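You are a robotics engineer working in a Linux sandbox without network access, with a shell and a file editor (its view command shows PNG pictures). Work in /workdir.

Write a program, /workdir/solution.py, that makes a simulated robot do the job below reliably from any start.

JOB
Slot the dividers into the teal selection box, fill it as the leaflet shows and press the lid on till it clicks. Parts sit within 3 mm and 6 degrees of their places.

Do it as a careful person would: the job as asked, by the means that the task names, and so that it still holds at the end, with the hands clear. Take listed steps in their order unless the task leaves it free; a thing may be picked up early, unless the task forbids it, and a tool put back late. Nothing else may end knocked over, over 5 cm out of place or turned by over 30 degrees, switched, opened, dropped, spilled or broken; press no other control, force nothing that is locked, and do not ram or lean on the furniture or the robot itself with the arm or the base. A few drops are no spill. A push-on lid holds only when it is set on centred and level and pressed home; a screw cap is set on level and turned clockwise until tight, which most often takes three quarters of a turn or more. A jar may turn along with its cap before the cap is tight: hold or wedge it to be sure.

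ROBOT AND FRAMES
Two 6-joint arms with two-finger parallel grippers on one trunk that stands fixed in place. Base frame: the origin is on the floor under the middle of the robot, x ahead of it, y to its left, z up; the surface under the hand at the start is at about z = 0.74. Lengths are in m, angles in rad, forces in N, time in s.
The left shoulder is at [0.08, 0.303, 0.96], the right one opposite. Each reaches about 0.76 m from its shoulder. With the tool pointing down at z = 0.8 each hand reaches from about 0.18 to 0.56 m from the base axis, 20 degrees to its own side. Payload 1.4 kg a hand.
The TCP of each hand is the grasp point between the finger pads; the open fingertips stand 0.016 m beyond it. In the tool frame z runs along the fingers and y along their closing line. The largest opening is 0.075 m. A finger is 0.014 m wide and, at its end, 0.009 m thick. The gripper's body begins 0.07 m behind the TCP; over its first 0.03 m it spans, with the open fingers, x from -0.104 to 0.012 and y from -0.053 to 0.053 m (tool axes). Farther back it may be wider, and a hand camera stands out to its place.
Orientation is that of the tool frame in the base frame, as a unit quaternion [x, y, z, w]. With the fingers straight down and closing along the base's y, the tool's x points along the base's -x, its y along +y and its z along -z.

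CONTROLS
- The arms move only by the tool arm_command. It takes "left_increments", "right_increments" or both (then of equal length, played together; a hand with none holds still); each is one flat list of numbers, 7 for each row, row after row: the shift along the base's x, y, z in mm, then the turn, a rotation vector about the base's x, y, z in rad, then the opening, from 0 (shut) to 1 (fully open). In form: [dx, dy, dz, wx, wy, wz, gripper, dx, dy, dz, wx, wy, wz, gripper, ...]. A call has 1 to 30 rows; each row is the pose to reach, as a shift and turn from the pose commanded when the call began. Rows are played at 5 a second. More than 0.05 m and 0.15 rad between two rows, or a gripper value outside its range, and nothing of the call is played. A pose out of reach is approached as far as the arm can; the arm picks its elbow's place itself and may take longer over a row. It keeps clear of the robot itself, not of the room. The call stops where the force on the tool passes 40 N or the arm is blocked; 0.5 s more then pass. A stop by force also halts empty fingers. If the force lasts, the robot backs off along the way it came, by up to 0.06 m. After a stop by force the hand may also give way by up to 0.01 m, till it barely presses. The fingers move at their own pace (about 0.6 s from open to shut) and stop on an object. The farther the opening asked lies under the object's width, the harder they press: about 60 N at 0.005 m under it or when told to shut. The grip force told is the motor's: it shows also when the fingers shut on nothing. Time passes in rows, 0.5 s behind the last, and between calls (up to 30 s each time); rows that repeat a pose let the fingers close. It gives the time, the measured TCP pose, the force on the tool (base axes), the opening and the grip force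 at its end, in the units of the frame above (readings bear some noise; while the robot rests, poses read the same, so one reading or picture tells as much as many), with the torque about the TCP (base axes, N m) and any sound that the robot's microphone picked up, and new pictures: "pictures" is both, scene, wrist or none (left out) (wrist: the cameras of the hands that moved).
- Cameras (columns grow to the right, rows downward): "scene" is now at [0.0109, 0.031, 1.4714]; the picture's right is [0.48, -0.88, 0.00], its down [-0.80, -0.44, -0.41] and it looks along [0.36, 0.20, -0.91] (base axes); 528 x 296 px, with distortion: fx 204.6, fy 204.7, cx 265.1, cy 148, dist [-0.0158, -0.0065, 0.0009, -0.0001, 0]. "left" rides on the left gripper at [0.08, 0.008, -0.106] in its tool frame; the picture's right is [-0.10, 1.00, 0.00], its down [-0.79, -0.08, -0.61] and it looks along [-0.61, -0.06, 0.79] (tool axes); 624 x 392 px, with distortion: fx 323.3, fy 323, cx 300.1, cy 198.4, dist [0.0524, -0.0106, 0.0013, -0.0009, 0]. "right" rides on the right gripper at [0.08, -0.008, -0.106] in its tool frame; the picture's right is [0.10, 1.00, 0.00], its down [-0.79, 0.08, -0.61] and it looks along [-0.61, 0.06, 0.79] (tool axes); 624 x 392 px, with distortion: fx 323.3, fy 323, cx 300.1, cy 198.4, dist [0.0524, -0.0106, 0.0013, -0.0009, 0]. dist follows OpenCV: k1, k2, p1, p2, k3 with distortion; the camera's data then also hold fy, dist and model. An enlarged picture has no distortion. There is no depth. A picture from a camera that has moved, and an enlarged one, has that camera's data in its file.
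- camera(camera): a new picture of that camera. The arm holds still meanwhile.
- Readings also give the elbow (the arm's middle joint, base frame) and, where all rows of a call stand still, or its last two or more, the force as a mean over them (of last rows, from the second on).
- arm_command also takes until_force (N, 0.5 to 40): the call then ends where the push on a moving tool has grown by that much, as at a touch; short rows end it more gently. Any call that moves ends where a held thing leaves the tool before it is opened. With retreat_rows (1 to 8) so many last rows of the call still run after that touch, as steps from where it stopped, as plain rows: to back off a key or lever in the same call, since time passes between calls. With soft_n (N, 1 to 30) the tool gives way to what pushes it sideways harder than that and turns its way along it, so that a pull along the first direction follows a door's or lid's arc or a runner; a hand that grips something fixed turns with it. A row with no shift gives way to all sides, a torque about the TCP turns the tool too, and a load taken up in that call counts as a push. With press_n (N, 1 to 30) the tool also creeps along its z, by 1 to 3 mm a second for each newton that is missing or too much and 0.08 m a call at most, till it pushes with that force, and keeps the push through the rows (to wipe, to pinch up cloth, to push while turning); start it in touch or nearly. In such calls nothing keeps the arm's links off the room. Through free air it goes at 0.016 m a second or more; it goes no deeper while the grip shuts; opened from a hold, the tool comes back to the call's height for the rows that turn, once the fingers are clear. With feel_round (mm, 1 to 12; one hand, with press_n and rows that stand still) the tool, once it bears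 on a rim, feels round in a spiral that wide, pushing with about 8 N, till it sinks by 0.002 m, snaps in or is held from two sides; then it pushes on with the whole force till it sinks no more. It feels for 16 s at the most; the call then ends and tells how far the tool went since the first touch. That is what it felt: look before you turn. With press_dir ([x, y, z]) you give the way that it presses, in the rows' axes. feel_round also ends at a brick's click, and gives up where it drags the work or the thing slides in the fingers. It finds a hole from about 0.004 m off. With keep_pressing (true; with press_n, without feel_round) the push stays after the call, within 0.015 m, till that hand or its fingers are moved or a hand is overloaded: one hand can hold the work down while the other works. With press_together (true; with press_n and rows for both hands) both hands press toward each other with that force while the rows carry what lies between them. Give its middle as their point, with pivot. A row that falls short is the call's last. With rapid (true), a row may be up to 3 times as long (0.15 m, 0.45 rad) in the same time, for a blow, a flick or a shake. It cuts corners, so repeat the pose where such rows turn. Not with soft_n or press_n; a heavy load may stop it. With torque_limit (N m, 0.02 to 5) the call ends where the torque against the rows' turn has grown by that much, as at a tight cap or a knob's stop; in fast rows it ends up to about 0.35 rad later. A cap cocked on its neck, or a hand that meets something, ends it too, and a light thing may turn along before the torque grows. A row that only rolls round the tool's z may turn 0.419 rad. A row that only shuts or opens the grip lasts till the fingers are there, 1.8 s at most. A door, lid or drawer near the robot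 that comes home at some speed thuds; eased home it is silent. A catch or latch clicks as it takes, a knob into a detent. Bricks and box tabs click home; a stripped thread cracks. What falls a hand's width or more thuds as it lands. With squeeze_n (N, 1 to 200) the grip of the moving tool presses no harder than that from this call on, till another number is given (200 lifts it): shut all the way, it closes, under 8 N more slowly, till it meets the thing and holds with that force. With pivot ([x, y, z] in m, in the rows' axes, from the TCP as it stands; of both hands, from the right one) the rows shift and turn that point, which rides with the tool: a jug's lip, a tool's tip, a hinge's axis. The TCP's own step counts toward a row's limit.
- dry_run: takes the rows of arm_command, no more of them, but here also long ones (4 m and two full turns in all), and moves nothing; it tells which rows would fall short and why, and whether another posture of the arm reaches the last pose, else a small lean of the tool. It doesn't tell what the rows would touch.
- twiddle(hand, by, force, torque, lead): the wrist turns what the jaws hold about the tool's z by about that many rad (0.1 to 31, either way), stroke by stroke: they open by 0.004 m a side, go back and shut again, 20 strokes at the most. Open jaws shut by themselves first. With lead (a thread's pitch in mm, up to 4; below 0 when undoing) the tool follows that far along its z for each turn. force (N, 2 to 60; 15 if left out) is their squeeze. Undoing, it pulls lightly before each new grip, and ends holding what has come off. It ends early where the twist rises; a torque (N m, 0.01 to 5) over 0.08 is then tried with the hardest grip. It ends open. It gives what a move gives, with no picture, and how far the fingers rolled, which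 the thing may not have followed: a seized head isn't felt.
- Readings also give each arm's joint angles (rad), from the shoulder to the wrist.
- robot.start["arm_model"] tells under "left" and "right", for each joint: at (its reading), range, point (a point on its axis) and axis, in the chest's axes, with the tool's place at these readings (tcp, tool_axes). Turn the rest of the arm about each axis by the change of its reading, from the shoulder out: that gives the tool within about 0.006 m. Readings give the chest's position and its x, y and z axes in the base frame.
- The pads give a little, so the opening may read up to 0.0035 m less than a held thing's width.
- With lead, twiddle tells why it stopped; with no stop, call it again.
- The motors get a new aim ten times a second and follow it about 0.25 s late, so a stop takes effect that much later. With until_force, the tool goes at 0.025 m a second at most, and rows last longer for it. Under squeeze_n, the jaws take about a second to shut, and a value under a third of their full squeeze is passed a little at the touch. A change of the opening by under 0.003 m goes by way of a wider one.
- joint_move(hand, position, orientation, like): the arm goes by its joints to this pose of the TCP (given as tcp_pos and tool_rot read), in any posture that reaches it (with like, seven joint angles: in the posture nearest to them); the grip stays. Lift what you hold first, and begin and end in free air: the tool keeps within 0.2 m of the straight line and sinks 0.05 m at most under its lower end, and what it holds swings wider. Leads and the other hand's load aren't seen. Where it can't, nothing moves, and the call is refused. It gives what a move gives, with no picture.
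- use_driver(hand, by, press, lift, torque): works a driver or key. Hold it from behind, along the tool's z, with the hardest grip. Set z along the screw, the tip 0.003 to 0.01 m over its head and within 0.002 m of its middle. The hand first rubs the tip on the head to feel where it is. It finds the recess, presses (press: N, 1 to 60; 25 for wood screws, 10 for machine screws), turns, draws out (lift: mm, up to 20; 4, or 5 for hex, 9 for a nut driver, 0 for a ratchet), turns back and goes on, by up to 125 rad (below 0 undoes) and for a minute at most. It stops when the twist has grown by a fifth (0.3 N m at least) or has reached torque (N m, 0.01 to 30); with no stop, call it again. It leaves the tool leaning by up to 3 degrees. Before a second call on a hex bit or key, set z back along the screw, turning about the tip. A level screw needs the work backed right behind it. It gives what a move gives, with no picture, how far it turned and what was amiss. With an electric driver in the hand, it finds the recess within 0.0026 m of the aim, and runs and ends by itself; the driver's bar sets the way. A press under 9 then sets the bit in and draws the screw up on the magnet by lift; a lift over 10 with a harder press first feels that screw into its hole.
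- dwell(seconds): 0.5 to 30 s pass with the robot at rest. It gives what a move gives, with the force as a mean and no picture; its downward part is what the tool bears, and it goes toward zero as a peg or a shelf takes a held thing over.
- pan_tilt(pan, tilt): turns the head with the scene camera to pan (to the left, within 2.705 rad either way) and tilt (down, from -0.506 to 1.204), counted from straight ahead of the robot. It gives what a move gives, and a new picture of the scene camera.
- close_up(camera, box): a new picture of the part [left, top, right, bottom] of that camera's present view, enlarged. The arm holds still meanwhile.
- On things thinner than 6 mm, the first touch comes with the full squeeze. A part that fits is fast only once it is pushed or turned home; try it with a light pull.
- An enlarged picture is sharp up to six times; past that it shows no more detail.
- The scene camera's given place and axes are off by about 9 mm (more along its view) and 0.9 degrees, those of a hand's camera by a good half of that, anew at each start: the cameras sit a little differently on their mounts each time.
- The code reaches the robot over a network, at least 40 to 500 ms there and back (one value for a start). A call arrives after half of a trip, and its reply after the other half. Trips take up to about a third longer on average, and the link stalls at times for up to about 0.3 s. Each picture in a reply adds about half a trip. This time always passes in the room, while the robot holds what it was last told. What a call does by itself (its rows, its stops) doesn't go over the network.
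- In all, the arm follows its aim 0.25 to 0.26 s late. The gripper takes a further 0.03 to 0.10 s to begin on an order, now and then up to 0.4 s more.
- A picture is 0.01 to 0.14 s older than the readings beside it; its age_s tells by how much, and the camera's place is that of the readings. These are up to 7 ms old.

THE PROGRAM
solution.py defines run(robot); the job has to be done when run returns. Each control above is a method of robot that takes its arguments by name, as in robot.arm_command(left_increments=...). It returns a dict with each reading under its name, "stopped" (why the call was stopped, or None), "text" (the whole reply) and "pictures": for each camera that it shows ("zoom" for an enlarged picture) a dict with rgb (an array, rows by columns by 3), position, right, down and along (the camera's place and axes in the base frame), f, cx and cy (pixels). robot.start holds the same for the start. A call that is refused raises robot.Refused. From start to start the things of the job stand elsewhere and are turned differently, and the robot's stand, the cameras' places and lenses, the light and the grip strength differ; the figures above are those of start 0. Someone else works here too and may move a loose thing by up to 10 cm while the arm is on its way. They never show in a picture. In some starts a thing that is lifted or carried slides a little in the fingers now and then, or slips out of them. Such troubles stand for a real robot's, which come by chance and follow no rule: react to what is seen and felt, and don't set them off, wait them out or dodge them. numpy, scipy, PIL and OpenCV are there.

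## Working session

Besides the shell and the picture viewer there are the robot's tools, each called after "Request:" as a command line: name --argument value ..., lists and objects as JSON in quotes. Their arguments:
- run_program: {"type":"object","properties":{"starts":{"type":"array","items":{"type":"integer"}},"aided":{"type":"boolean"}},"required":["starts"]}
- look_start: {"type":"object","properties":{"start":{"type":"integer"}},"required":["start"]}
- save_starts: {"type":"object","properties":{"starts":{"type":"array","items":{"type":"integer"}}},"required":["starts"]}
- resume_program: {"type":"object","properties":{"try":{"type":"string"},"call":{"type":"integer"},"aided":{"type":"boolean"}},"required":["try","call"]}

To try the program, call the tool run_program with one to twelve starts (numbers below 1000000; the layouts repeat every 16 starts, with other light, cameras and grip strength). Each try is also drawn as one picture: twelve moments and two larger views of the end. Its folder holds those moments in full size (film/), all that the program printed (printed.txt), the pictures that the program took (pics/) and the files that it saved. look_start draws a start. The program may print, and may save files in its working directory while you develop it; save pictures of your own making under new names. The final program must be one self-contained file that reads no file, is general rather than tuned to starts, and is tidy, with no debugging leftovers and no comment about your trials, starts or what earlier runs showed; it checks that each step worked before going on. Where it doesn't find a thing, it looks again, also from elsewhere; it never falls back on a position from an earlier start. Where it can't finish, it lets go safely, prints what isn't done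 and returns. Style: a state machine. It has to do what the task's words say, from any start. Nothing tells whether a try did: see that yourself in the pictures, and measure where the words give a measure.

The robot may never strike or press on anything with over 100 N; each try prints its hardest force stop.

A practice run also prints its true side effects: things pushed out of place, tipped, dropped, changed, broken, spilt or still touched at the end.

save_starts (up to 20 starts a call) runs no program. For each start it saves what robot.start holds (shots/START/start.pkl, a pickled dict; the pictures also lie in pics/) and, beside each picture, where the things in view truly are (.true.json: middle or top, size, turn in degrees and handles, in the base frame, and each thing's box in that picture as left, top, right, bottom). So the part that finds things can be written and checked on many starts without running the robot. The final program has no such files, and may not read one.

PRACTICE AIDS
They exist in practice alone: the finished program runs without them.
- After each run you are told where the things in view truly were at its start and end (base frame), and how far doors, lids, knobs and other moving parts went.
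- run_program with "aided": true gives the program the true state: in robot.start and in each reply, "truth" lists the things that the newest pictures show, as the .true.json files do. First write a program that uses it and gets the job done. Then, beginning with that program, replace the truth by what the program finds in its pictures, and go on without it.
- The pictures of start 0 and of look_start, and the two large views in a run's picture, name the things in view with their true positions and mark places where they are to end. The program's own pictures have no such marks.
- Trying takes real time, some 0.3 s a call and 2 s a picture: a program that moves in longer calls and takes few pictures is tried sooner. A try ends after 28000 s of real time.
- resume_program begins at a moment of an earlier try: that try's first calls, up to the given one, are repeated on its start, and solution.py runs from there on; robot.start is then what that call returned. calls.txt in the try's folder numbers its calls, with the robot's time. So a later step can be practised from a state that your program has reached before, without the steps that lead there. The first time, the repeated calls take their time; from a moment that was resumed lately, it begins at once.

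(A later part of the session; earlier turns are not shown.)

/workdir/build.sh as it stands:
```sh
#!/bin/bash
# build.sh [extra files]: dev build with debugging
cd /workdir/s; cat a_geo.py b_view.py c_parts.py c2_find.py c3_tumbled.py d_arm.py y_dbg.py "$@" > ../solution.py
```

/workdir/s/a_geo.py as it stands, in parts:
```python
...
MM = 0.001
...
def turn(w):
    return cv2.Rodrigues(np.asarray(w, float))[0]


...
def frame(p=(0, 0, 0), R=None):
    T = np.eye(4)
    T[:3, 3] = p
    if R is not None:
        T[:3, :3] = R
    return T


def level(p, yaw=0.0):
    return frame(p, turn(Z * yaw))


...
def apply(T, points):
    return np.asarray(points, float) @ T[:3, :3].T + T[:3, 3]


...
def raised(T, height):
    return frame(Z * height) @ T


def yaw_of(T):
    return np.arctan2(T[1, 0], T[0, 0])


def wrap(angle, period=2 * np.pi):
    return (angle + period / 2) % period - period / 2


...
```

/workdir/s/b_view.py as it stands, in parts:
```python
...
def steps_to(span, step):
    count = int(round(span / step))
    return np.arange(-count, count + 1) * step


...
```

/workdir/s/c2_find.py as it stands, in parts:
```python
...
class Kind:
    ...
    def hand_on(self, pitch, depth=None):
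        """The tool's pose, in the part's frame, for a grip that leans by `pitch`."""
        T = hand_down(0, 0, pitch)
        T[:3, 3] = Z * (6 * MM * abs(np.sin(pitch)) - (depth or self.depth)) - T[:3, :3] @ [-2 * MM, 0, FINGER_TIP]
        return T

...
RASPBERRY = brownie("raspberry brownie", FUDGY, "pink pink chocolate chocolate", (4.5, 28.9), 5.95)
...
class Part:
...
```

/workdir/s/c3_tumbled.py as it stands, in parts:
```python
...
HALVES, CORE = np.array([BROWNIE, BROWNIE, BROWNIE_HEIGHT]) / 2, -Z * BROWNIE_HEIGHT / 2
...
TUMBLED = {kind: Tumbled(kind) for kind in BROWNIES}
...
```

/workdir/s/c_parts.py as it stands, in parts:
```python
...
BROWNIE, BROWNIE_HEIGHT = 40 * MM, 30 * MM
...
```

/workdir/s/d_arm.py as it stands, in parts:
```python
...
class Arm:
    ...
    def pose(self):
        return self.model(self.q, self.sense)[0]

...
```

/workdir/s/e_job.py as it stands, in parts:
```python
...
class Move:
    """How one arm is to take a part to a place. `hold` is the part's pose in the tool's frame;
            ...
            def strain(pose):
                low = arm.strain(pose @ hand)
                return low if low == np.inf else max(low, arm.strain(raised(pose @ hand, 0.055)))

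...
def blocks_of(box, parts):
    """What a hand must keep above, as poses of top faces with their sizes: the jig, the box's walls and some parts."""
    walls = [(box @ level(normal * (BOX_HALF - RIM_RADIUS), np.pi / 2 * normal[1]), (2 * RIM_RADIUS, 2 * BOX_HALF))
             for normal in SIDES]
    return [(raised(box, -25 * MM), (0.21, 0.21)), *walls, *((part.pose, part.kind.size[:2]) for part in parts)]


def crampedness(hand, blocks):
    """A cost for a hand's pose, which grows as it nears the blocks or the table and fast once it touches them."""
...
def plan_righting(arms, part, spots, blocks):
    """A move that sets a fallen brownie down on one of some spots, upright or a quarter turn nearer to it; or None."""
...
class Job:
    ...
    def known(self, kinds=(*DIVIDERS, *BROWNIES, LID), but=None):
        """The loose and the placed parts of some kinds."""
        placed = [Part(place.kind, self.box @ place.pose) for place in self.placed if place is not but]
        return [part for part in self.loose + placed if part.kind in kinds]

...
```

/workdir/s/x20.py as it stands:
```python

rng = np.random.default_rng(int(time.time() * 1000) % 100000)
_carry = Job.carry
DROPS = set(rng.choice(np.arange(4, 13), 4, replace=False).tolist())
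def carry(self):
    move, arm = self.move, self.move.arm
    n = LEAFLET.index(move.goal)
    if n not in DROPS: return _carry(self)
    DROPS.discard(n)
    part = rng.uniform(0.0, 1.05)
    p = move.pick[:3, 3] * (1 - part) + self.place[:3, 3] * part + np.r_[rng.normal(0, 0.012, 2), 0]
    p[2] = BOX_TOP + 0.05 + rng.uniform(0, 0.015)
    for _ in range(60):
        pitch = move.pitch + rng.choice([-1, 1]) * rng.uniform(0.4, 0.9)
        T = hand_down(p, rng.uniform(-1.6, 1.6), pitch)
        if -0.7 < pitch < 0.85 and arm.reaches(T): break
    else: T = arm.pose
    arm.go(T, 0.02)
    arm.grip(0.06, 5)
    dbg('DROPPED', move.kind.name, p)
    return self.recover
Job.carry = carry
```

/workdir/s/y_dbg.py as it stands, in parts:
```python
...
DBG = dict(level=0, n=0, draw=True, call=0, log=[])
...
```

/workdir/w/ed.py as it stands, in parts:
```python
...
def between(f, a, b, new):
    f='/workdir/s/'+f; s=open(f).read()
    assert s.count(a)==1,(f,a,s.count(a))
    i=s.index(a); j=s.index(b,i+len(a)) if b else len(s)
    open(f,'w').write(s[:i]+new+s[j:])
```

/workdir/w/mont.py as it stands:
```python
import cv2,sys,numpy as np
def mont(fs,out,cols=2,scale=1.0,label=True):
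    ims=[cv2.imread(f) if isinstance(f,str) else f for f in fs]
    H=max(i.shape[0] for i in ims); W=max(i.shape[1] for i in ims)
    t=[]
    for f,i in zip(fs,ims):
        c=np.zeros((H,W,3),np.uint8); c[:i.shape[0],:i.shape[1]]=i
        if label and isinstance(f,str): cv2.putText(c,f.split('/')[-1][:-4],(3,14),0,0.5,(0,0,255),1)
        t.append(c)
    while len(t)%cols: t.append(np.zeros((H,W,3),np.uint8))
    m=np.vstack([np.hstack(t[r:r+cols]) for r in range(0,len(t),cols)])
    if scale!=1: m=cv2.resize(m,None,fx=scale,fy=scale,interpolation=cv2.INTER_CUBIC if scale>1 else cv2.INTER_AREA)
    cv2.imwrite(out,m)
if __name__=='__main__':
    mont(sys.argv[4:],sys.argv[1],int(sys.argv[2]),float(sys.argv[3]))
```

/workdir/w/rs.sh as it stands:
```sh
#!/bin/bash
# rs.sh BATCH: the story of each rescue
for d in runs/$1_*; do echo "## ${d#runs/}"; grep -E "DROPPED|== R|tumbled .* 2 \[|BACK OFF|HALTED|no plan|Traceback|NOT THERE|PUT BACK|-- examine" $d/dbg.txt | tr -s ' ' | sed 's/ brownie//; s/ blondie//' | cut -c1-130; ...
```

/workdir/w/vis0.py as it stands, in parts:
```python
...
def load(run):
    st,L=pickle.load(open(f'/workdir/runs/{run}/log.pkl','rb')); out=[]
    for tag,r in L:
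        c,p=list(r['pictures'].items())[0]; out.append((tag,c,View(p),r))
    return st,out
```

```bash
cd /workdir; cat > /tmp/t2.py <<'E'
import sys; sys.path.insert(0,'/workdir/w')
from fal2 import *
import time
run='057_start203'
j=load(sorted(glob.glob(f'/workdir/runs/{run}/state*.pkl'))[4])
spots=[p.pose[:3,3]-Z*0.03 for p in j.loose if p.kind is RASPBERRY]; j.loose=[p for p in j.loose if p.kind is not RASPBERRY]
print('box',j.box[:3,3],'spots',spots, [ (p.kind.name[:4],np.round(p.pose[:2,3],2).tolist()) for p in j.loose])
blocks=blocks_of(j.box,j.known())
kind=TUMBLED[RASPBERRY]
for arm in j.arms:
  print(arm.side)
  for pitch in np.arange(-0.9,0.95,0.1):
    row=[]
    for yaw in steps_to(2.8,0.4):
        T=level(spots[0]+Z*BROWNIE_HEIGHT,yaw)@kind.hand_on(pitch)
        s=max(arm.strain(T),arm.strain(raised(T,0.06)))
        row.append('  -  ' if s==np.inf else '%5.1f'%(s+crampedness(T,blocks)))
    print('%5.1f'%pitch,''.join(row))
for arm in j.arms:
  print(arm.side,'free table at .5,.05')
  for pitch in np.arange(-0.9,0.95,0.1):
    row=[]
    for yaw in steps_to(2.8,0.4):
        T=level([.5,.05,.74+0.035],yaw)@kind.hand_on(pitch)
        s=max(arm.strain(T),arm.strain(raised(T,0.06)))
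        row.append('  -  ' if s==np.inf else '%5.1f'%(s+crampedness(T,blocks)))
    print('%5.1f'%pitch,''.join(row))
E
python3 /tmp/t2.py
```

```text
box [ 0.4 -0.1  0.8] spots [array([0.4, 0.2, 0.7])] [('lid', [0.51, -0.32]), ('toff', [0.45, 0.3]), ('toff', [0.38, 0.31]), ('toff', [0.52, 0.24]), ('toff', [0.53, 0.33]), ('pist', [0.38, 0.24]), ('pist', [0.46, 0.24]), ('pist', [0.47, 0.16]), ('pist', [0.54, 0.17])]
left
 -0.9   -   20.4 26.4  -    -    -    -    -    -    -    -   21.8  -    -    -  
 -0.8   -   12.9 18.7  -    -    -    -    -    -    -   14.3 14.3  -    -    -  
 -0.7   -    5.4 13.1  6.8  -    -    -    -    -    -    7.7  6.8  -    -    -  
 -0.6   -    0.1  3.4  0.1  -    -    -    -    -    6.5  5.1  0.2  -    -    -  
 -0.5   -    0.0  0.0  0.0  -    -    -    -    -    4.5  2.6  0.0  -    -    -  
 -0.4   -    0.0  0.0  0.0  0.0  -    -    -    0.1  2.6  0.3  0.0  -    -    -  
 -0.3   -    0.0  0.0  0.0  0.0  0.0  0.1  0.0  0.0  0.7  0.1  0.0  -    -    -  
 -0.2   -    0.0  0.0  0.0  0.0  0.0  0.0  0.0  0.0  0.0  0.0  0.0  -    -    -  
 -0.1   -    0.0  0.0  0.0  0.0  0.0  0.0  0.0  0.0  0.0  0.0  0.0  -    -    -  
 -0.0   -    0.0  0.0  0.0  0.0  0.0  0.0  0.0  0.0  0.0  0.0  0.0  -    -    -  
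  0.1   -    0.0  0.0  0.0  0.0  0.0  0.0  0.0  0.0  0.0  0.0  0.0  -    -    -  
  0.2   -    -    0.0  0.0  0.0  0.0  0.0  0.0  0.0  0.0  0.0  0.0  -    -    -  
  0.3   -    -    0.0  0.0  0.0  0.0  0.0  0.0  0.0  0.0  0.0  -    -    -    -  
  0.4   -    -    0.0  0.0  0.0  0.0  0.0  0.0  0.0  0.0  0.0  -    -    -    -  
  0.5   -    -    0.0  0.0  0.0  0.0  0.0  0.0  0.0  0.0  0.0  -    -    -    -  
  0.6   -    -    0.0  0.0  0.0  0.0  0.0  0.0  0.0  0.0  0.2  -    -    -    -  
  0.7   -    -    1.7  1.5  0.3  0.3  0.3  0.3  0.3  0.3  8.0  -    -    -    -  
  0.8   -    -   10.2 10.1  8.8  8.8  8.8  8.8  8.8  8.8 16.5  -    -    -    -  
  0.9   -    -    -   18.6 17.3 17.3 17.3 17.3 17.3 17.3  -    -    -    -    -  
right
 -0.9   -    -    -    -    -    -    -    -    -    -    -    -    -    -    -  
 -0.8   -    -    -    -    -    -    -    -    -    -    -    -    -    -    -  
 -0.7   -    -    -    -    -    -    -    -    -    -    -    -    -    -    -  
 -0.6   -    -    -    -    -    -    -    -    -    -    -    -    -    -    -  
 -0.5   -    -    -    -    -    -    -    -    -    -    -    -    -    -    -  
 -0.4   -    -    -    -    -    -    -    -    -    -    -    -    -    -    -  
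 -0.3   -    -    -    -    -    -    -    -    -    -    -    -    -    -    -  
 -0.2   -    -    -    -    -    -    -    -    -    -    -    -    -    -    -  
 -0.1   -    -    -    -    -    -    -    -    -    -    -    -    -    -    -  
 -0.0   -    -    -    -    -    -    -    -    -    -    -    -    -    -    -  
  0.1   -    -    -    -    -    -    -    -    -    -    -    -    -    -    -  
  0.2   -    -    -    -    -    -    -    -    -    -    -    -    -    -    -  
  0.3   -    -    -    -    -    -    -    -    -    -    -    -    -    -    -  
  0.4   -    -    -    -    -    -    -    -    -    -    -    -    -    -    -  
  0.5   -    -    -    -    -    -    -    -    0.6  0.2  0.2  0.8  -    -    -  
  0.6   -    -    -    -    -    -    -    -    0.1  0.0  0.2  0.4  -    -    -  
  0.7   -    -    -    -    -    -    -    0.7  0.3  0.3  8.0  5.5  9.1  -    -  
  0.8   -    -    -    -    -    -    -    9.0  8.8  8.8 16.5 13.8 17.0  -    -  
  0.9   -    -    -    -    -    -    -   17.4 17.3 17.3 25.0 22.0 25.3  -    -  
left free table at .5,.05
 -0.9   -   20.5  -    -    -    -    -    -    -    -    -   20.9  -    -    -  
 -0.8   -   15.2  -    -    -    -    -    -    -    -    -   13.5  -    -    -  
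 -0.7   -   11.4  -    -    -    -    -    -    -    -    -    5.9  -    -    -  
 -0.6   -    7.7  -    -    -    -    -    -    -    -    -    0.2  -    -    -  
 -0.5   -    4.0  -    -    -    -    -    -    -    -    -    0.2  -    -    -  
 -0.4   -    0.3  -    -    -    -    -    -    -    -    -    0.2  -    -    -  
 -0.3   -    0.2  -    -    -    -    -    -    -    -    -    0.2  -    -    -  
 -0.2   -    0.4  -    -    -    -    -    -    -    -    -    0.3  -    -    -  
 -0.1   -    0.7  -    -    -    -    -    -    -    -    -    -    -    -    -  
 -0.0   -    1.1  -    -    -    -    -    -    -    -    -    -    -    -    -  
  0.1   -    -    -    -    -    -    -    -    -    -    -    -    -    -    -  
  0.2   -    -    -    -    -    -    -    -    -    -    -    -    -    -    -  
  0.3   -    -    -    1.3  1.8  2.0  2.0  2.0  0.7  -    -    -    -    -    -  
  0.4   -    -    -    0.6  2.3  2.2  2.2  2.2  0.2  1.0  -    -    -    -    -  
  0.5   -    -    -    0.3  2.7  2.7  4.8  2.7  0.0  0.7  -    -    -    -    -  
  0.6   -    -    -    0.2  3.1  3.1  5.9  3.1  0.0  0.5  -    -    -    -    -  
  0.7   -    -    -    0.2  3.5  3.5  3.8  2.9  1.8  0.6  -    -    -    -    -  
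  0.8   -    -    -    7.6  7.6  7.6  7.6  7.6  9.8  8.4  -    -    -    -    -  
  0.9   -    -    -   16.1 16.1 16.1 16.1 16.1 17.8 16.9  -    -    -    -    -  
right free table at .5,.05
 -0.9   -    -    -    -    -    -    -    -    -    -    -    -    -    -   19.2
 -0.8   -    -    -    -    -    -    -    -    -    -    -    -    -    -   11.7
 -0.7   -    -    -    -    -    -    -    -    -    -    -    -    -    -    4.2
 -0.6   -    -    -    -    -    -    -    -    -    -    -    -    -    -    2.2
 -0.5   -    -    -    -    -    -    -    -    -    -    -    -    -    -    2.0
 -0.4   -    -    -    -    -    -    -    -    -    -    -    -    -    -    1.9
 -0.3   -    -    -    -    -    -    -    -    -    -    -    -    -    -    2.1
 -0.2   -    -    -    -    -    -    -    -    -    -    -    -    -    -    -  
 -0.1   -    -    -    -    -    -    -    -    -    -    -    -    -    -    -  
 -0.0   -    -    -    -    -    -    -    -    -    -    -    -    -    -    -  
  0.1   -    -    -    -    -    -    -    -    -    -    -    -    -    -    -  
  0.2   -    -    -    -    -    -    -    -    -    -    -    -    -    -    -  
  0.3   -    -    -    -    -    -    -    -    -    -    -    -    -    -    -  
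  0.4   -    -    -    -    -    -    -    -    1.1  1.0  -    -    -    -    -  
  0.5   -    -    -    -    -    -    -    3.2  0.2  0.1  0.3  -    -    -    -  
  0.6   -    -    -    -    -    -    -    3.2  0.0  0.0  0.2  3.8  -    -    -  
  0.7   -    -    -    -    -    -    4.6  2.9  1.8  0.2  6.8  4.0  -    -    -  
  0.8   -    -    -    -    -    -    7.9  7.6  9.8  8.1 15.3  7.7  -    -    -  
  0.9   -    -    -    -    -    -   16.3 16.1 17.8 16.7 23.8 16.1  -    -    -  
```

```bash
cd /workdir; cat > /tmp/e.py <<'E'
import sys; sys.path.insert(0,'/workdir/w')
from ed import *
between('e_job.py','def plan_righting','def plan_looks','''def plan_righting(arms, part, spots, blocks):
    """A move that sets a fallen brownie down on one of some spots, upright or handier for the next turn; or None."""
    kind, pitches, best = part.kind, steps_to(0.7, 0.1), (np.inf, None)
    stands = [level(spot + Z * BROWNIE_HEIGHT, yaw) for yaw in np.arange(16) * np.pi / 8 for spot in spots]
    for arm in arms:
        def effort(hand):
            low = arm.strain(hand)
            return low if low == np.inf else max(low, arm.strain(raised(hand, 0.06))) + crampedness(hand, blocks)

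        ends = np.array([[effort(T @ kind.hand_on(pitch)) for T in stands] for pitch in pitches])
        # Left tilted, it must be gripped next with the hand leaning far towards its top, either way round.
        sequels = [0, *(np.minimum(ends[near], np.roll(ends[far], len(stands) // 2)).clip(0, 9) + 3
                        for near, far in ((1, -2), (-2, 1)))]
        for pick in (part.pose @ T for T in kind.turns if abs((part.pose @ T)[2, 1]) < 0.7):
            lying = np.arctan2(-pick[2, 0], pick[2, 2])
            for pitch, depth in product(pitches, np.array([0, -5, -9]) * MM):
                cost = effort(pick @ kind.hand_on(lying + pitch, depth)) - 50 * depth + abs(pick[2, 1]) + 0.3 * pitch ** 2
                for end, end_costs in zip(pitches, ends):
                    tilt = wrap(lying + pitch - end)
                    lean, quarters = abs(wrap(tilt, np.pi / 2)), round(tilt / (np.pi / 2))
                    totals = end_costs + sequels[np.sign(quarters)] + 3 * (abs(quarters) > 1)
                    total = totals.min() + cost + 0.3 * end ** 2 + 8 * lean ** 3 + lean
                    if total < best[0] and lean < 0.5:
                        stand = stands[totals.argmin()]
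                        place = stand @ frame(CORE, turn(Y * tilt)) @ frame(-CORE)
                        sunk = stand[2, 3] - BROWNIE_HEIGHT - apply(place, kind.corners)[:, 2].min()
                        best = (total, Move(arm, part, pick, raised(place, sunk + MM), lying + pitch, depth))
                        DBG['plan'] = 'cost %.1f lying %.2f pitch %.1f>%.1f yaw %.1f>%.1f tilt %.2f depth %d pick %.1f roll %.2f' % (total, lying, pitch, end, np.arctan2(-pick[0, 1], pick[1, 1]), yaw_of(stand), tilt, depth * 1000, cost, pick[2, 1])  #DBG
    return best[1]


''')
E
python3 /tmp/e.py; sed -n 1,30p w/ed.py; grep -n "def plan_looks" s/e_job.py; ./build.sh e_job.py x20.py; cat > /tmp/t.py <<'E'
import sys; sys.path.insert(0,'/workdir/w')
from fal2 import *
import time
for run in ('057_start203',):
    j=load(sorted(glob.glob(f'/workdir/runs/{run}/state*.pkl'))[4])
    spots=[p.pose[:3,3]-Z*0.03 for p in j.loose if p.kind is RASPBERRY]; j.loose=[p for p in j.loose if p.kind is not RASPBERRY]
    for p,R in (([.4,.08,.755],turn(X*np.pi)),([.5,.05,.76],turn(Z*.5)@turn(X*np.pi/2)),([.4,.08,.76],turn(Z*2.5)@turn(X*np.pi/2)),(j.box[:3,3]+[0.052,0.052,-0.0155],turn(X*np.pi/2)),(j.box[:3,3]+[0,0,0.002],turn(Z*.5)@turn(X*.5))):
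        P=frame(p,R)@frame(-CORE); print('case',p)
        for k in range(5):
            t=time.time(); m=plan_righting(j.arms,Part(TUMBLED[RASPBERRY],P),spots,blocks_of(j.box,j.known())); print('  ',m.arm.side,DBG['plan'],'%.1f s'%(time.time()-t))
            T=m.place; tilt=np.arctan2(-T[2,0],T[2,2]); q=round(tilt/(np.pi/2))
            if q==0: break
            c=apply(T,CORE); c[2]=spots[0][2]+(0.02 if q%2 else 0.015)
            P=frame(c,T[:3,:3]@turn(Y*(q*np.pi/2-tilt)))@frame(-CORE)
E
python3 /tmp/t.py
```

```text
def sub(f, pairs):
    f='/workdir/s/'+f; s=open(f).read()
    for a,b in pairs:
        assert s.count(a)==1,(f,a,s.count(a))
        s=s.replace(a,b)
    open(f,'w').write(s)
def between(f, a, b, new):
    f='/workdir/s/'+f; s=open(f).read()
    assert s.count(a)==1,(f,a,s.count(a))
    i=s.index(a); j=s.index(b,i+len(a)) if b else len(s)
    open(f,'w').write(s[:i]+new+s[j:])
165:def plan_looks(arms, point):
case [0.4, 0.08, 0.755]
   left cost 4.2 lying 3.14 pitch 0.6>-0.6 yaw -1.6>-1.6 tilt -1.94 depth 0 pick 0.2 roll -0.00 5.7 s
   left cost 0.9 lying -1.57 pitch 0.7>-0.6 yaw -1.6>-2.4 tilt -0.27 depth 0 pick 0.3 roll 0.00 4.8 s
case [0.5, 0.05, 0.76]
   left cost 3.6 lying 1.57 pitch 0.4>0.4 yaw -1.1>1.2 tilt 1.57 depth -5 pick 0.6 roll -0.00 4.9 s
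   left cost 0.9 lying -1.57 pitch 0.7>-0.6 yaw -2.0>-2.4 tilt -0.27 depth 0 pick 0.3 roll 0.00 4.8 s
case [0.4, 0.08, 0.76]
   left cost 1.0 lying -1.57 pitch 0.7>-0.6 yaw -2.2>-2.4 tilt -0.27 depth 0 pick 0.3 roll 0.00 4.7 s
case [ 0.4 -0.   0.8]
   left cost 9.1 lying 1.57 pitch 0.2>0.2 yaw -1.6>1.2 tilt 1.57 depth -9 pick 6.1 roll -0.00 4.5 s
   left cost 0.9 lying -1.57 pitch 0.7>-0.6 yaw -2.0>-2.4 tilt -0.27 depth 0 pick 0.3 roll 0.00 4.9 s
case [ 0.4 -0.1  0.8]
   right cost 0.1 lying 0.50 pitch 0.1>0.6 yaw -1.1>0.8 tilt 0.00 depth 0 pick 0.0 roll -0.00 6.1 s
```

Request:
run_program --starts '[200,201,202,204,205,206]'

```text
start 200: the program ran to its end; ended at 1910 s after 989 calls; force stops 0; side effects: none; picture: runs/058_start200/film.png
truly, at the start (base frame, m): cream divider middle [0.209, -0.256, 0.759], turned -89.0 degrees; cream divider middle [0.242, -0.255, 0.759], turned -89.0 degrees; cream divider middle [0.275, -0.255, 0.759], turned -89.0 degrees; cream divider middle [0.308, -0.254, 0.759], turned -89.0 degrees; raspberry brownie middle [0.325, 0.152, 0.759], turned -92.0 degrees; toffee brownie middle [0.349, 0.277, 0.759], turned 94.0 degrees; toffee brownie middle [0.413, 0.287, 0.759], turned -94.0 degrees; toffee brownie middle [0.504, 0.29, 0.759], turned 147.0 degrees; toffee brownie middle [0.483, 0.21, 0.759], turned -92.0 degrees; pistachio blondie middle [0.308, 0.219, 0.759], turned 3.0 degrees; pistachio blondie middle [0.407, 0.216, 0.759], turned -94.0 degrees; pistachio blondie middle [0.409, 0.131, 0.759], turned 13.0 degrees; pistachio blondie middle [0.477, 0.139, 0.759], turned -92.0 degrees; clear lid middle [0.461, -0.258, 0.756], turned -86.0 degrees; teal selection box middle [0.29,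 -0.015, 0.765], turned -90.0 degrees; divider rack middle [0.258, -0.255, 0.748], turned -89.0 degrees
truly, at the end (base frame, m): cream divider middle [0.262, -0.015, 0.761], turned -90.0 degrees; cream divider middle [0.315, -0.015, 0.761], turned -90.0 degrees; cream divider middle [0.288, 0.011, 0.761], turned 0.0 degrees; cream divider middle [0.289, -0.041, 0.761], turned 0.0 degrees; raspberry brownie middle [0.289, -0.016, 0.765], turned -90.0 degrees; toffee brownie middle [0.289, 0.038, 0.765], turned 90.0 degrees; toffee brownie middle [0.341, -0.015, 0.765], turned -90.0 degrees; toffee brownie middle [0.237, -0.015, 0.765], turned 90.0 degrees; toffee brownie middle [0.289, -0.067, 0.765], turned 0.0 degrees; pistachio blondie middle [0.278, 0.039, 0.798], turned -9.0 degrees; pistachio blondie middle [0.342, 0.037, 0.765], turned 0.0 degrees; pistachio blondie middle [0.238, -0.066, 0.765], turned 0.0 degrees; pistachio blondie middle [0.341, -0.068, 0.765], turned -90.0 degrees; clear lid middle [0.461, -0.258, 0.756], turned -86.0 degrees; orange tip cover middle [0.309, 0.51, 0.761], turned -90.0 degrees; green tip cover middle [0.372, 0.51, 0.761], turned -90.0 degrees
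Not done: 1 x pistachio blondie, 1 x lid

start 201: the program ran to its end; ended at 1813 s after 952 calls; force stops 0; side effects: none; picture: runs/058_start201/film.png
truly, at the start (base frame, m): 
truly, at the end (base frame, m): cream divider middle [0.416, -0.016, 0.761], turned -90.0 degrees; cream divider middle [0.362, -0.016, 0.761], turned -90.0 degrees; cream divider middle [0.389, 0.011, 0.761], turned -180.0 degrees; cream divider middle [0.389, -0.042, 0.761], turned 180.0 degrees; raspberry brownie middle [0.389, -0.018, 0.765], turned -3.0 degrees; toffee brownie middle [0.334, -0.018, 0.765], turned -5.0 degrees; toffee brownie middle [0.442, -0.016, 0.765], turned -90.0 degrees; toffee brownie middle [0.389, 0.035, 0.765], turned -89.0 degrees; toffee brownie middle [0.386, -0.071, 0.765], turned -94.0 degrees; pistachio blondie middle [0.372, 0.322, 0.759], turned -121.0 degrees; pistachio blondie middle [0.331, -0.019, 0.803], turned -76.0 degrees; pistachio blondie middle [0.441, -0.067, 0.765], turned -179.0 degrees; pistachio blondie middle [0.343, -0.068, 0.781], turned -90.0 degrees; clear lid middle [0.545, -0.271, 0.756], turned -107.0 degrees; pink tip cover middle [0.346, 0.51, 0.761], turned -90.0 degrees; orange tip cover middle [0.409, 0.51, 0.761], turned -90.0 degrees
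Not done: 3 x pistachio blondie, 1 x lid

start 202: the program ran to its end; ended at 2714 s after 1346 calls; force stops 0; side effects: none; picture: runs/058_start202/film.png
truly, at the start (base frame, m): cream divider middle [0.29, -0.237, 0.759], turned -94.0 degrees; cream divider middle [0.323, -0.239, 0.759], turned -94.0 degrees; cream divider middle [0.356, -0.241, 0.759], turned -94.0 degrees; cream divider middle [0.389, -0.244, 0.759], turned -94.0 degrees; raspberry brownie middle [0.391, 0.245, 0.759], turned -73.0 degrees; toffee brownie middle [0.322, 0.392, 0.759], turned -74.0 degrees; toffee brownie middle [0.394, 0.418, 0.759], turned -69.0 degrees; toffee brownie middle [0.483, 0.446, 0.759], turned 51.0 degrees; toffee brownie middle [0.497, 0.372, 0.759], turned -58.0 degrees; pistachio blondie middle [0.346, 0.325, 0.759], turned -74.0 degrees; pistachio blondie middle [0.418, 0.351, 0.759], turned -69.0 degrees; pistachio blondie middle [0.442, 0.284, 0.759], turned -72.0 degrees; pistachio blondie middle [0.513, 0.309, 0.759], turned -67.0 degrees; clear lid middle [0.515, -0.195, 0.756], turned -89.0 degrees; teal selection box middle [0.39, 0.035, 0.765], turned -90.0 degrees; pink tip cover middle [0.346, 0.56, 0.761], turned -90.0 degrees
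truly, at the end (base frame, m): cream divider middle [0.364, 0.036, 0.761], turned -90.0 degrees; cream divider middle [0.417, 0.036, 0.761], turned -90.0 degrees; cream divider middle [0.39, 0.062, 0.761], turned -180.0 degrees; cream divider middle [0.39, 0.009, 0.761], turned -180.0 degrees; raspberry brownie middle [0.389, 0.036, 0.765], turned -90.0 degrees; toffee brownie middle [0.388, -0.016, 0.765], turned -89.0 degrees; toffee brownie middle [0.441, 0.037, 0.765], turned -90.0 degrees; toffee brownie middle [0.388, 0.087, 0.765], turned 0.0 degrees; toffee brownie middle [0.337, 0.035, 0.765], turned 0.0 degrees; pistachio blondie middle [0.443, -0.017, 0.765], turned -90.0 degrees; pistachio blondie middle [0.338, -0.016, 0.765], turned -180.0 degrees; pistachio blondie middle [0.44, 0.088, 0.765], turned 1.0 degrees; pistachio blondie middle [0.337, 0.088, 0.765], turned -90.0 degrees; clear lid middle [0.39, 0.035, 0.793], turned -90.0 degrees; pink tip cover middle [0.346, 0.56, 0.761], turned -90.0 degrees; orange tip cover middle [0.409, 0.56, 0.761], turned -90.0 degrees
The box is filled and its lid is on.

start 204: the program ran to its end; ended at 1071 s after 716 calls; force stops 0; side effects: none; picture: runs/058_start204/film.png
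truly, at the start (base frame, m): 
truly, at the end (base frame, m): cream divider middle [0.315, -0.016, 0.761], turned -90.0 degrees; cream divider middle [0.368, -0.016, 0.761], turned -90.0 degrees; cream divider middle [0.341, 0.01, 0.761], turned 0.0 degrees; cream divider middle [0.341, -0.042, 0.761], turned 0.0 degrees; raspberry brownie middle [0.342, -0.016, 0.765], turned 90.0 degrees; toffee brownie middle [0.34, -0.067, 0.765], turned -90.0 degrees; toffee brownie middle [0.342, 0.037, 0.765], turned -90.0 degrees; toffee brownie middle [0.289, -0.016, 0.765], turned -90.0 degrees; toffee brownie middle [0.392, -0.016, 0.765], turned -90.0 degrees; pistachio blondie middle [0.288, -0.069, 0.765], turned -90.0 degrees; pistachio blondie middle [0.393, 0.037, 0.765], turned -90.0 degrees; pistachio blondie middle [0.393, -0.068, 0.765], turned -89.0 degrees; pistachio blondie middle [0.288, 0.036, 0.765], turned 180.0 degrees; clear lid middle [0.341, -0.016, 0.793], turned -90.0 degrees; pink tip cover middle [0.296, 0.51, 0.761], turned -90.0 degrees; orange tip cover middle [0.359, 0.51, 0.761], turned -90.0 degrees
The box is filled and its lid is on.

start 205: the program ran to its end; ended at 1712 s after 1068 calls; force stops 0; side effects: none; picture: runs/058_start205/film.png
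truly, at the start (base frame, m): 
truly, at the end (base frame, m): cream divider middle [0.416, -0.115, 0.761], turned -90.0 degrees; cream divider middle [0.362, -0.116, 0.761], turned -90.0 degrees; cream divider middle [0.389, -0.142, 0.761], turned 0.0 degrees; cream divider middle [0.389, -0.089, 0.761], turned 0.0 degrees; raspberry brownie middle [0.391, -0.117, 0.765], turned -178.0 degrees; toffee brownie middle [0.443, -0.116, 0.765], turned -180.0 degrees; toffee brownie middle [0.388, -0.064, 0.765], turned -180.0 degrees; toffee brownie middle [0.337, -0.116, 0.765], turned 0.0 degrees; toffee brownie middle [0.389, -0.168, 0.765], turned -92.0 degrees; pistachio blondie middle [0.442, -0.168, 0.765], turned -180.0 degrees; pistachio blondie middle [0.339, -0.064, 0.765], turned -90.0 degrees; pistachio blondie middle [0.337, -0.17, 0.765], turned -90.0 degrees; pistachio blondie middle [0.441, -0.064, 0.765], turned -90.0 degrees; clear lid middle [0.389, -0.116, 0.793], turned -90.0 degrees; pink tip cover middle [0.346, 0.41, 0.761], turned -90.0 degrees; white screw ring middle [0.346, 0.47, 0.753], turned -90.0 degrees
The box is filled and its lid is on.

start 206: the program ran to its end; ended at 1898 s after 1030 calls; force stops 0; side effects: none; picture: runs/058_start206/film.png
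truly, at the start (base frame, m): 
truly, at the end (base frame, m): cream divider middle [0.365, -0.115, 0.761], turned -90.0 degrees; cream divider middle [0.418, -0.115, 0.761], turned -90.0 degrees; cream divider middle [0.391, -0.141, 0.761], turned -180.0 degrees; cream divider middle [0.391, -0.088, 0.761], turned 180.0 degrees; raspberry brownie middle [0.391, -0.116, 0.765], turned 0.0 degrees; toffee brownie middle [0.392, -0.063, 0.765], turned -91.0 degrees; toffee brownie middle [0.391, -0.167, 0.765], turned 180.0 degrees; toffee brownie middle [0.338, -0.116, 0.765], turned -179.0 degrees; toffee brownie middle [0.445, -0.115, 0.765], turned -179.0 degrees; pistachio blondie middle [0.444, -0.168, 0.765], turned -90.0 degrees; pistachio blondie middle [0.338, -0.064, 0.765], turned -90.0 degrees; pistachio blondie middle [0.443, -0.064, 0.765], turned -90.0 degrees; pistachio blondie middle [0.338, -0.167, 0.765], turned 90.0 degrees; clear lid middle [0.391, -0.115, 0.793], turned 90.0 degrees; pink tip cover middle [0.346, 0.41, 0.761], turned -90.0 degrees; white screw ring middle [0.346, 0.47, 0.753], turned -90.0 degrees
The box is filled and its lid is on.
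```

```bash
cd /workdir; w/rs.sh 058
```

```text
## 058_start200
193 DROPPED raspberry [0.3 0.1 0.8]
265 HALTED in grasp stopped in row 9 (left hand): the held thing left the tool; the commanded pose is now the measured one
294 DROPPED toffee [0.4 0.1 0.8]
468 DROPPED pistachio [0.3 0.1 0.8]
494 tumbled pistach 2 [ 269.5 -267.4 768.7] tilt 161 merit 1.7
494 == R pistachio ('right', 'cost 6.3 lying -2.84 pitch 0.2>0.4 yaw 1.5>1.2 tilt -3.04 depth 0 pick 0.2 roll 0.16')
497 BACK OFF
521 tumbled pistach 2 [ 267.8 -246. 786.5] tilt 110 merit 1.7
521 == R pistachio ('right', 'cost 3.9 lying -1.95 pitch 0.7>0.4 yaw 1.9>1.2 tilt -1.65 depth 0 pick 0.8 roll 0.43')
522 HALTED in scout out of reach
547 tumbled pistach 2 [ 314.8 -250.6 783.2] tilt 153 merit 1.5
547 == R pistachio ('left', 'cost 4.0 lying -2.91 pitch 0.7>-0.5 yaw -1.0>1.2 tilt -1.71 depth 0 pick 0.8 roll 0.41')
552 BACK OFF
577 tumbled pistach 2 [ 286.2 -257.6 783.1] tilt 152 merit 1.7
577 == R pistachio ('right', 'cost 6.2 lying -2.66 pitch 0.0>0.4 yaw 0.0>1.2 tilt -3.06 depth 0 pick 0.1 roll 0.11')
586 BACK OFF
611 tumbled pistach 2 [ 311. -284.8 781.6] tilt 142 merit 1.5
611 == R pistachio ('right', 'cost 6.1 lying -2.48 pitch -0.2>0.4 yaw 0.0>1.2 tilt -3.08 depth 0 pick 0.0 roll 0.03')
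622 BACK OFF
647 tumbled pistach 2 [ 315.8 -257. 777.9] tilt 152 merit 2.1
647 == R pistachio ('right', 'cost 6.2 lying -2.67 pitch 0.0>0.4 yaw 0.0>1.2 tilt -3.07 depth 0 pick 0.1 roll 0.10')
661 BACK OFF
686 tumbled pistach 2 [ 297. -255.7 771.2] tilt 157 merit 1.6
686 == R pistachio ('right', 'cost 6.5 lying -2.97 pitch 0.3>0.4 yaw -1.5>1.2 tilt -3.07 depth 0 pick 0.4 roll -0.35')
692 BACK OFF
772 DROPPED pistachio [0.4 0.1 0.8]
819 no plan for pistachio 0
841 tumbled pistach 2 [ 269.1 -248.1 787. ] tilt 110 merit 1.7
841 == R pistachio ('right', 'cost 5.1 lying 2.01 pitch -0.4>-0.2 yaw -1.2>-0.8 tilt 1.81 depth -5 pick 1.2 roll -0.60')
842 HALTED in scout out of reach
863 no plan for pistachio 0
871 no plan for pistachio 0
891 tumbled pistach 2 [ 278.6 -248. 785.1] tilt 113 merit 2.2
891 == R pistachio ('right', 'cost 3.8 lying -2.03 pitch 0.7>0.3 yaw 1.9>1.2 tilt -1.63 depth 0 pick 0.6 roll 0.47')
892 HALTED in scout out of reach
917 tumbled pistach 2 [ 288.8 -249.7 777.2] tilt 113 merit 1.8
917 == R pistachio ('right', 'cost 4.2 lying 2.01 pitch -0.5>-0.2 yaw -1.1>-0.8 tilt 1.71 depth 0 pick 0.5 roll 0.38')
931 BACK OFF
952 no plan for pistachio 0
965 no plan for pistachio 0
974 no plan for pistachio 0
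987 no plan for pistachio 0
## 058_start201
195 DROPPED raspberry [0.4 0.1 0.8]
221 tumbled raspber 2 [445.2 132.6 753.3] tilt 179 merit 3.9
221 == R raspberry ('left', 'cost 4.3 lying -3.14 pitch 0.6>-0.6 yaw -1.4>-1.6 tilt -1.94 depth 0 pick 0.3 roll 0.02')
270 tumbled raspber 2 [353.3 253.5 761.9] tilt 89 merit 3.8
270 == R raspberry ('left', 'cost 0.8 lying -1.56 pitch 0.7>-0.6 yaw -1.6>-2.4 tilt -0.26 depth 0 pick 0.3 roll -0.01')
390 DROPPED toffee [ 0.5 -0. 0.8]
416 tumbled toffee 2 [540.2 -52.9 757.8] tilt 90 merit 2.8
416 == R toffee ('left', 'cost 4.2 lying 1.57 pitch 0.6>0.6 yaw 0.1>1.6 tilt 1.57 depth -5 pick 1.1 roll -0.01')
461 tumbled toffee 2 [350.9 257.7 760.7] tilt 88 merit 4.4
461 == R toffee ('left', 'cost 0.8 lying -1.53 pitch 0.7>-0.6 yaw -1.6>-2.4 tilt -0.23 depth 0 pick 0.3 roll 0.01')
511 HALTED in carry stopped in row 1 (left hand): the held thing left the tool; the commanded pose is now the measured one
574 DROPPED toffee [0.4 0.4 0.8]
600 tumbled toffee 2 [399.5 389.6 762.8] tilt 87 merit 4.3
600 == R toffee ('left', 'cost 0.7 lying -1.52 pitch 0.7>-0.6 yaw -1.3>1.6 tilt -0.22 depth 0 pick 0.2 roll -0.00')
682 DROPPED toffee [0.5 0.2 0.8]
814 HALTED in recover stopped in row 5 (left hand): the held thing left the tool; the commanded pose is now the measured one
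841 tumbled pistach 2 [360.2 -66.2 781.4] tilt 90 merit 2.7
841 == R pistachio ('left', 'cost 10.6 lying 1.57 pitch -0.6>0.7 yaw -3.1>0.0 tilt 0.27 depth -9 pick 9.8 roll -0.53')
842 HALTED in scout out of reach
867 tumbled pistach 2 [360.5 -66.6 780.3] tilt 90 merit 2.6
867 == R pistachio ('left', 'cost 11.2 lying 1.56 pitch -0.6>0.7 yaw 3.1>0.0 tilt 0.26 depth -9 pick 10.4 roll -0.53')
869 HALTED in scout out of reach
894 tumbled pistach 2 [360.4 -67.6 780.3] tilt 90 merit 2.6
894 == R pistachio ('left', 'cost 11.2 lying 1.57 pitch -0.6>0.7 yaw 3.1>0.0 tilt 0.27 depth -9 pick 10.4 roll -0.53')
896 HALTED in scout out of reach
921 tumbled pistach 2 [360.7 -66.8 780.1] tilt 90 merit 2.5
921 == R pistachio ('left', 'cost 11.3 lying 1.57 pitch -0.6>0.7 yaw 3.1>0.0 tilt 0.27 depth -9 pick 10.5 roll -0.53')
923 HALTED in scout out of reach
948 tumbled pistach 2 [359.1 -66.4 779.7] tilt 90 merit 2.6
948 == R pistachio ('left', 'cost 11.2 lying 1.56 pitch -0.5>0.7 yaw 3.1>0.0 tilt 0.36 depth -9 pick 10.0 roll -0.51')
949 HALTED in scout out of reach
## 058_start202
338 DROPPED toffee [0.4 0.3 0.8]
364 tumbled toffee 2 [474. 344.5 761.6] tilt 88 merit 3.9
364 == R toffee ('left', 'cost 3.0 lying 1.53 pitch 0.0>0.0 yaw 1.3>2.0 tilt 1.53 depth 0 pick 0.0 roll 0.01')
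390 no plan for toffee 0
401 no plan for toffee 0
414 tumbled toffee 2 [493.6 362.8 762.6] tilt 88 merit 4.4
414 == R toffee ('left', 'cost 0.7 lying -1.54 pitch 0.7>-0.6 yaw -1.2>2.0 tilt -0.24 depth 0 pick 0.2 roll 0.00')
498 DROPPED pistachio [0.4 0.1 0.8]
524 tumbled pistach 2 [442.3 89.7 771.2] tilt 90 merit 2.6
524 == R pistachio ('left', 'cost 6.3 lying -1.57 pitch 0.0>0.0 yaw -1.6>0.0 tilt -1.57 depth -9 pick 3.3 roll 0.01')
567 tumbled pistach 2 [438.6 84.5 768.5] tilt 94 merit 3.2
567 == R pistachio ('left', 'cost 7.1 lying -1.63 pitch 0.0>-0.1 yaw -1.7>0.0 tilt -1.53 depth -9 pick 4.1 roll 0.06')
605 tumbled pistach 2 [ 304.8 -283.8 800.5] tilt 138 merit 1.5
605 == R pistachio ('right', 'cost 14.1 lying 3.06 pitch -0.6>0.7 yaw -1.7>0.8 tilt 1.76 depth 0 pick 0.8 roll -0.66')
606 HALTED in scout out of reach
631 tumbled pistach 2 [ 340. -289.5 797.1] tilt 136 merit 1.7
631 == R pistachio ('right', 'cost 16.3 lying -2.39 pitch 0.0>0.7 yaw -0.1>0.8 tilt -3.09 depth 0 pick 0.2 roll 0.17')
643 BACK OFF
668 tumbled pistach 2 [ 342.1 -257.4 774.5] tilt 115 merit 1.9
668 == R pistachio ('right', 'cost 13.5 lying 2.04 pitch 0.2>0.7 yaw -1.5>0.8 tilt 1.54 depth 0 pick 0.4 roll -0.34')
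680 BACK OFF
705 tumbled pistach 2 [ 335.6 -248.7 784. ] tilt 113 merit 1.7
705 == R pistachio ('left', 'cost 5.9 lying 2.10 pitch 0.2>0.6 yaw -1.9>1.6 tilt 1.70 depth -9 pick 2.6 roll 0.63')
710 BACK OFF
734 tumbled pistach 2 [ 332.9 -250.4 794.7] tilt 120 merit 2.0
734 == R pistachio ('right', 'cost 13.5 lying 2.14 pitch 0.1>0.7 yaw -1.4>0.8 tilt 1.54 depth 0 pick 0.4 roll -0.36')
744 BACK OFF
769 tumbled pistach 2 [ 334.2 -256.7 783.6] tilt 114 merit 1.7
769 == R pistachio ('right', 'cost 13.5 lying 2.01 pitch 0.3>0.7 yaw -1.5>0.8 tilt 1.61 depth 0 pick 0.4 roll -0.36')
779 BACK OFF
804 tumbled pistach 2 [ 309.6 -252.2 784.3] tilt 155 merit 2.0
804 == R pistachio ('left', 'cost 4.4 lying 3.06 pitch 0.7>-0.6 yaw -1.6>-1.6 tilt -1.92 depth 0 pick 0.6 roll 0.41')
808 BACK OFF
833 tumbled pistach 2 [ 310.5 -252.6 785.2] tilt 156 merit 1.8
833 == R pistachio ('left', 'cost 4.2 lying 3.12 pitch 0.7>-0.6 yaw -1.6>-1.6 tilt -1.87 depth 0 pick 0.6 roll 0.41')
838 BACK OFF
862 tumbled pistach 2 [ 333.9 -252.8 791.1] tilt 149 merit 1.9
862 == R pistachio ('right', 'cost 14.5 lying -3.01 pitch -0.6>0.7 yaw -1.6>0.8 tilt 1.97 depth 0 pick 0.6 roll -0.51')
863 HALTED in scout out of reach
888 tumbled pistach 2 [ 332.7 -253.1 791.9] tilt 114 merit 1.8
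888 == R pistachio ('left', 'cost 4.1 lying -2.16 pitch 0.1>-0.5 yaw 3.1>0.4 tilt -1.56 depth 0 pick 1.0 roll 0.69')
891 HALTED in scout out of reach
949 DROPPED pistachio [0.4 0.3 0.8]
975 tumbled pistach 2 [ 331.6 -251.1 788.5] tilt 113 merit 1.8
975 == R pistachio ('left', 'cost 4.7 lying 2.10 pitch 0.2>0.6 yaw -1.9>1.6 tilt 1.70 depth -9 pick 1.5 roll 0.62')
979 BACK OFF
1003 tumbled pistach 2 [ 332.6 -253.1 787.5] tilt 113 merit 1.9
1003 == R pistachio ('left', 'cost 4.6 lying 2.09 pitch 0.2>0.6 yaw -1.9>1.6 tilt 1.69 depth 0 pick 1.4 roll 0.62')
1007 BACK OFF
1031 tumbled pistach 2 [ 332.5 -251.8 791.9] tilt 120 merit 2.0
1031 == R pistachio ('right', 'cost 13.3 lying 2.11 pitch 0.2>0.7 yaw -1.5>0.8 tilt 1.61 depth 0 pick 0.2 roll -0.23')
1037 BACK OFF
1062 tumbled pistach 2 [ 333.9 -250.8 788.7] tilt 109 merit 1.7
1062 == R pistachio ('left', 'cost 4.6 lying 2.00 pitch 0.3>0.6 yaw -1.8>1.6 tilt 1.70 depth -9 pick 1.4 roll 0.64')
1066 BACK OFF
1090 tumbled pistach 2 [ 311.4 -255.2 783.8] tilt 143 merit 1.8
1090 == R pistachio ('right', 'cost 15.4 lying -2.99 pitch -0.6>0.7 yaw -1.5>0.8 tilt 1.99 depth -9 pick 1.4 roll -0.59')
1091 HALTED in scout out of reach
1116 tumbled pistach 2 [ 312.3 -253.5 786.3] tilt 154 merit 2.1
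1116 == R pistachio ('left', 'cost 4.1 lying -3.11 pitch 0.7>-0.6 yaw -1.6>1.2 tilt -1.81 depth 0 pick 0.6 roll 0.43')
1120 BACK OFF
1144 tumbled pistach 2 [ 337. -253.4 789.1] tilt 111 merit 1.8
1144 == R pistachio ('right', 'cost 13.5 lying 1.99 pitch 0.3>0.7 yaw -1.3>0.8 tilt 1.59 depth 0 pick 0.5 roll -0.48')
1145 HALTED in scout out of reach
1170 tumbled pistach 2 [382.5 238.9 766.1] tilt 90 merit 2.8
1170 == R pistachio ('left', 'cost 1.1 lying -1.58 pitch 0.7>-0.6 yaw -0.0>1.2 tilt -0.28 depth 0 pick 0.5 roll -0.19')
1237 DROPPED pistachio [0.4 0.3 0.8]
## 058_start204
273 DROPPED toffee [0.4 0.1 0.8]
291 BACK OFF
338 DROPPED toffee [0.3 0.1 0.8]
364 tumbled toffee 2 [346. 102.8 758.7] tilt 23 merit 5.2
364 == R toffee ('left', 'cost 0.0 lying -0.40 pitch 0.2>-0.2 yaw 1.4>0.0 tilt 0.00 depth 0 pick 0.0 roll -0.00')
432 DROPPED toffee [0.4 0.2 0.8]
498 DROPPED pistachio [0.4 0.1 0.8]
## 058_start205
212 DROPPED toffee [0.4 0.1 0.8]
238 tumbled toffee 2 [433.9 65.9 785.3] tilt 2 merit 3.8
238 == R toffee ('left', 'cost 0.0 lying 0.01 pitch 0.0>0.0 yaw -2.6>0.0 tilt 0.01 depth 0 pick 0.0 roll -0.03')
324 DROPPED toffee [0.4 0.1 0.8]
409 no plan for toffee 0
429 no plan for toffee 0
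442 tumbled toffee 2 [394.5 55.2 786.3] tilt 1 merit 4.7
442 == R toffee ('left', 'cost 0.0 lying 0.01 pitch 0.0>0.0 yaw 0.6>0.0 tilt 0.01 depth 0 pick 0.0 roll 0.02')
485 DROPPED toffee [0.3 0. 0.8]
511 tumbled toffee 2 [326.8 37. 762.5] tilt 14 merit 5.1
511 == R toffee ('left', 'cost 0.1 lying -0.23 pitch 0.1>-0.1 yaw -1.9>0.0 tilt -0.03 depth 0 pick 0.1 roll 0.06')
644 -- examine
649 tumbled pistach 2 [ 339.5 -162.3 762.6] tilt 2 merit 2.9
695 DROPPED pistachio [0.4 0. 0.8]
721 tumbled pistach 2 [396.3 43.4 762.2] tilt 10 merit 3.8
721 == R pistachio ('left', 'cost 0.1 lying 0.11 pitch -0.1>0.0 yaw 0.8>0.0 tilt 0.01 depth 0 pick 0.1 roll -0.13')
837 -- examine
842 tumbled raspber 2 [ 391.6 -112.4 763.7] tilt 12 merit 3.3
842 == R raspberry ('right', 'cost 5.1 lying -0.09 pitch 0.1>0.0 yaw -0.0>0.0 tilt 0.01 depth -9 pick 5.1 roll -0.20')
859 BACK OFF
884 tumbled raspber 2 [ 391.2 -114.3 763.3] tilt 4 merit 3.8
884 == R raspberry ('right', 'cost 4.6 lying -0.07 pitch 0.0>-0.1 yaw -0.0>2.4 tilt 0.03 depth -9 pick 4.5 roll -0.01')
## 058_start206
204 DROPPED raspberry [0.4 0. 0.8]
278 DROPPED toffee [ 0.4 -0.1 0.8]
304 tumbled toffee 2 [ 398.3 -125.6 794.3] tilt 1 merit 1.9
304 == R toffee ('right', 'cost 0.0 lying -0.01 pitch 0.0>0.0 yaw -0.5>2.0 tilt -0.01 depth 0 pick 0.0 roll 0.02')
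344 HALTED in carry stopped in row 12 (right hand): the held thing left the tool; the commanded pose is now the measured one
352 -- examine
357 tumbled toffee 2 [ 387.8 -172.5 767.7] tilt 90 merit 2.7
357 == R toffee ('right', 'cost 3.6 lying -1.57 pitch 0.0>0.0 yaw 1.4>2.0 tilt -1.57 depth -5 pick 0.6 roll 0.02')
393 tumbled toffee 2 [350.9 22.6 757.6] tilt 83 merit 3.1
393 == R toffee ('right', 'cost 0.8 lying -1.44 pitch 0.6>-0.6 yaw 2.0>2.7 tilt -0.24 depth 0 pick 0.2 roll -0.04')
402 BACK OFF
427 tumbled toffee 2 [350.4 24.5 756.3] tilt 89 merit 3.2
427 == R toffee ('right', 'cost 1.2 lying -1.55 pitch 0.6>-0.6 yaw 1.9>2.7 tilt -0.35 depth 0 pick 0.2 roll 0.02')
434 BACK OFF
459 tumbled toffee 2 [350.9 24.7 756.1] tilt 88 merit 3.3
459 == R toffee ('right', 'cost 1.2 lying -1.54 pitch 0.6>-0.6 yaw 1.9>2.7 tilt -0.34 depth 0 pick 0.2 roll 0.02')
589 -- examine
595 tumbled toffee 2 [ 335.1 -112.5 765.1] tilt 1 merit 3.1
617 DROPPED toffee [0.3 0.1 0.8]
722 -- examine
727 tumbled pistach 2 [ 441.2 -170.1 765.4] tilt 1 merit 2.8
736 BACK OFF
753 DROPPED pistachio [0.5 0.1 0.8]
779 tumbled pistach 2 [437.1 33.7 760.8] tilt 90 merit 3.9
779 == R pistachio ('right', 'cost 1.2 lying -1.57 pitch 0.6>-0.6 yaw 1.5>2.7 tilt -0.37 depth 0 pick 0.1 roll 0.00')
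787 BACK OFF
812 tumbled pistach 2 [437. 33.8 761.3] tilt 90 merit 4.0
812 == R pistachio ('right', 'cost 1.2 lying -1.57 pitch 0.6>-0.6 yaw 1.5>2.7 tilt -0.37 depth 0 pick 0.1 roll 0.00')
```

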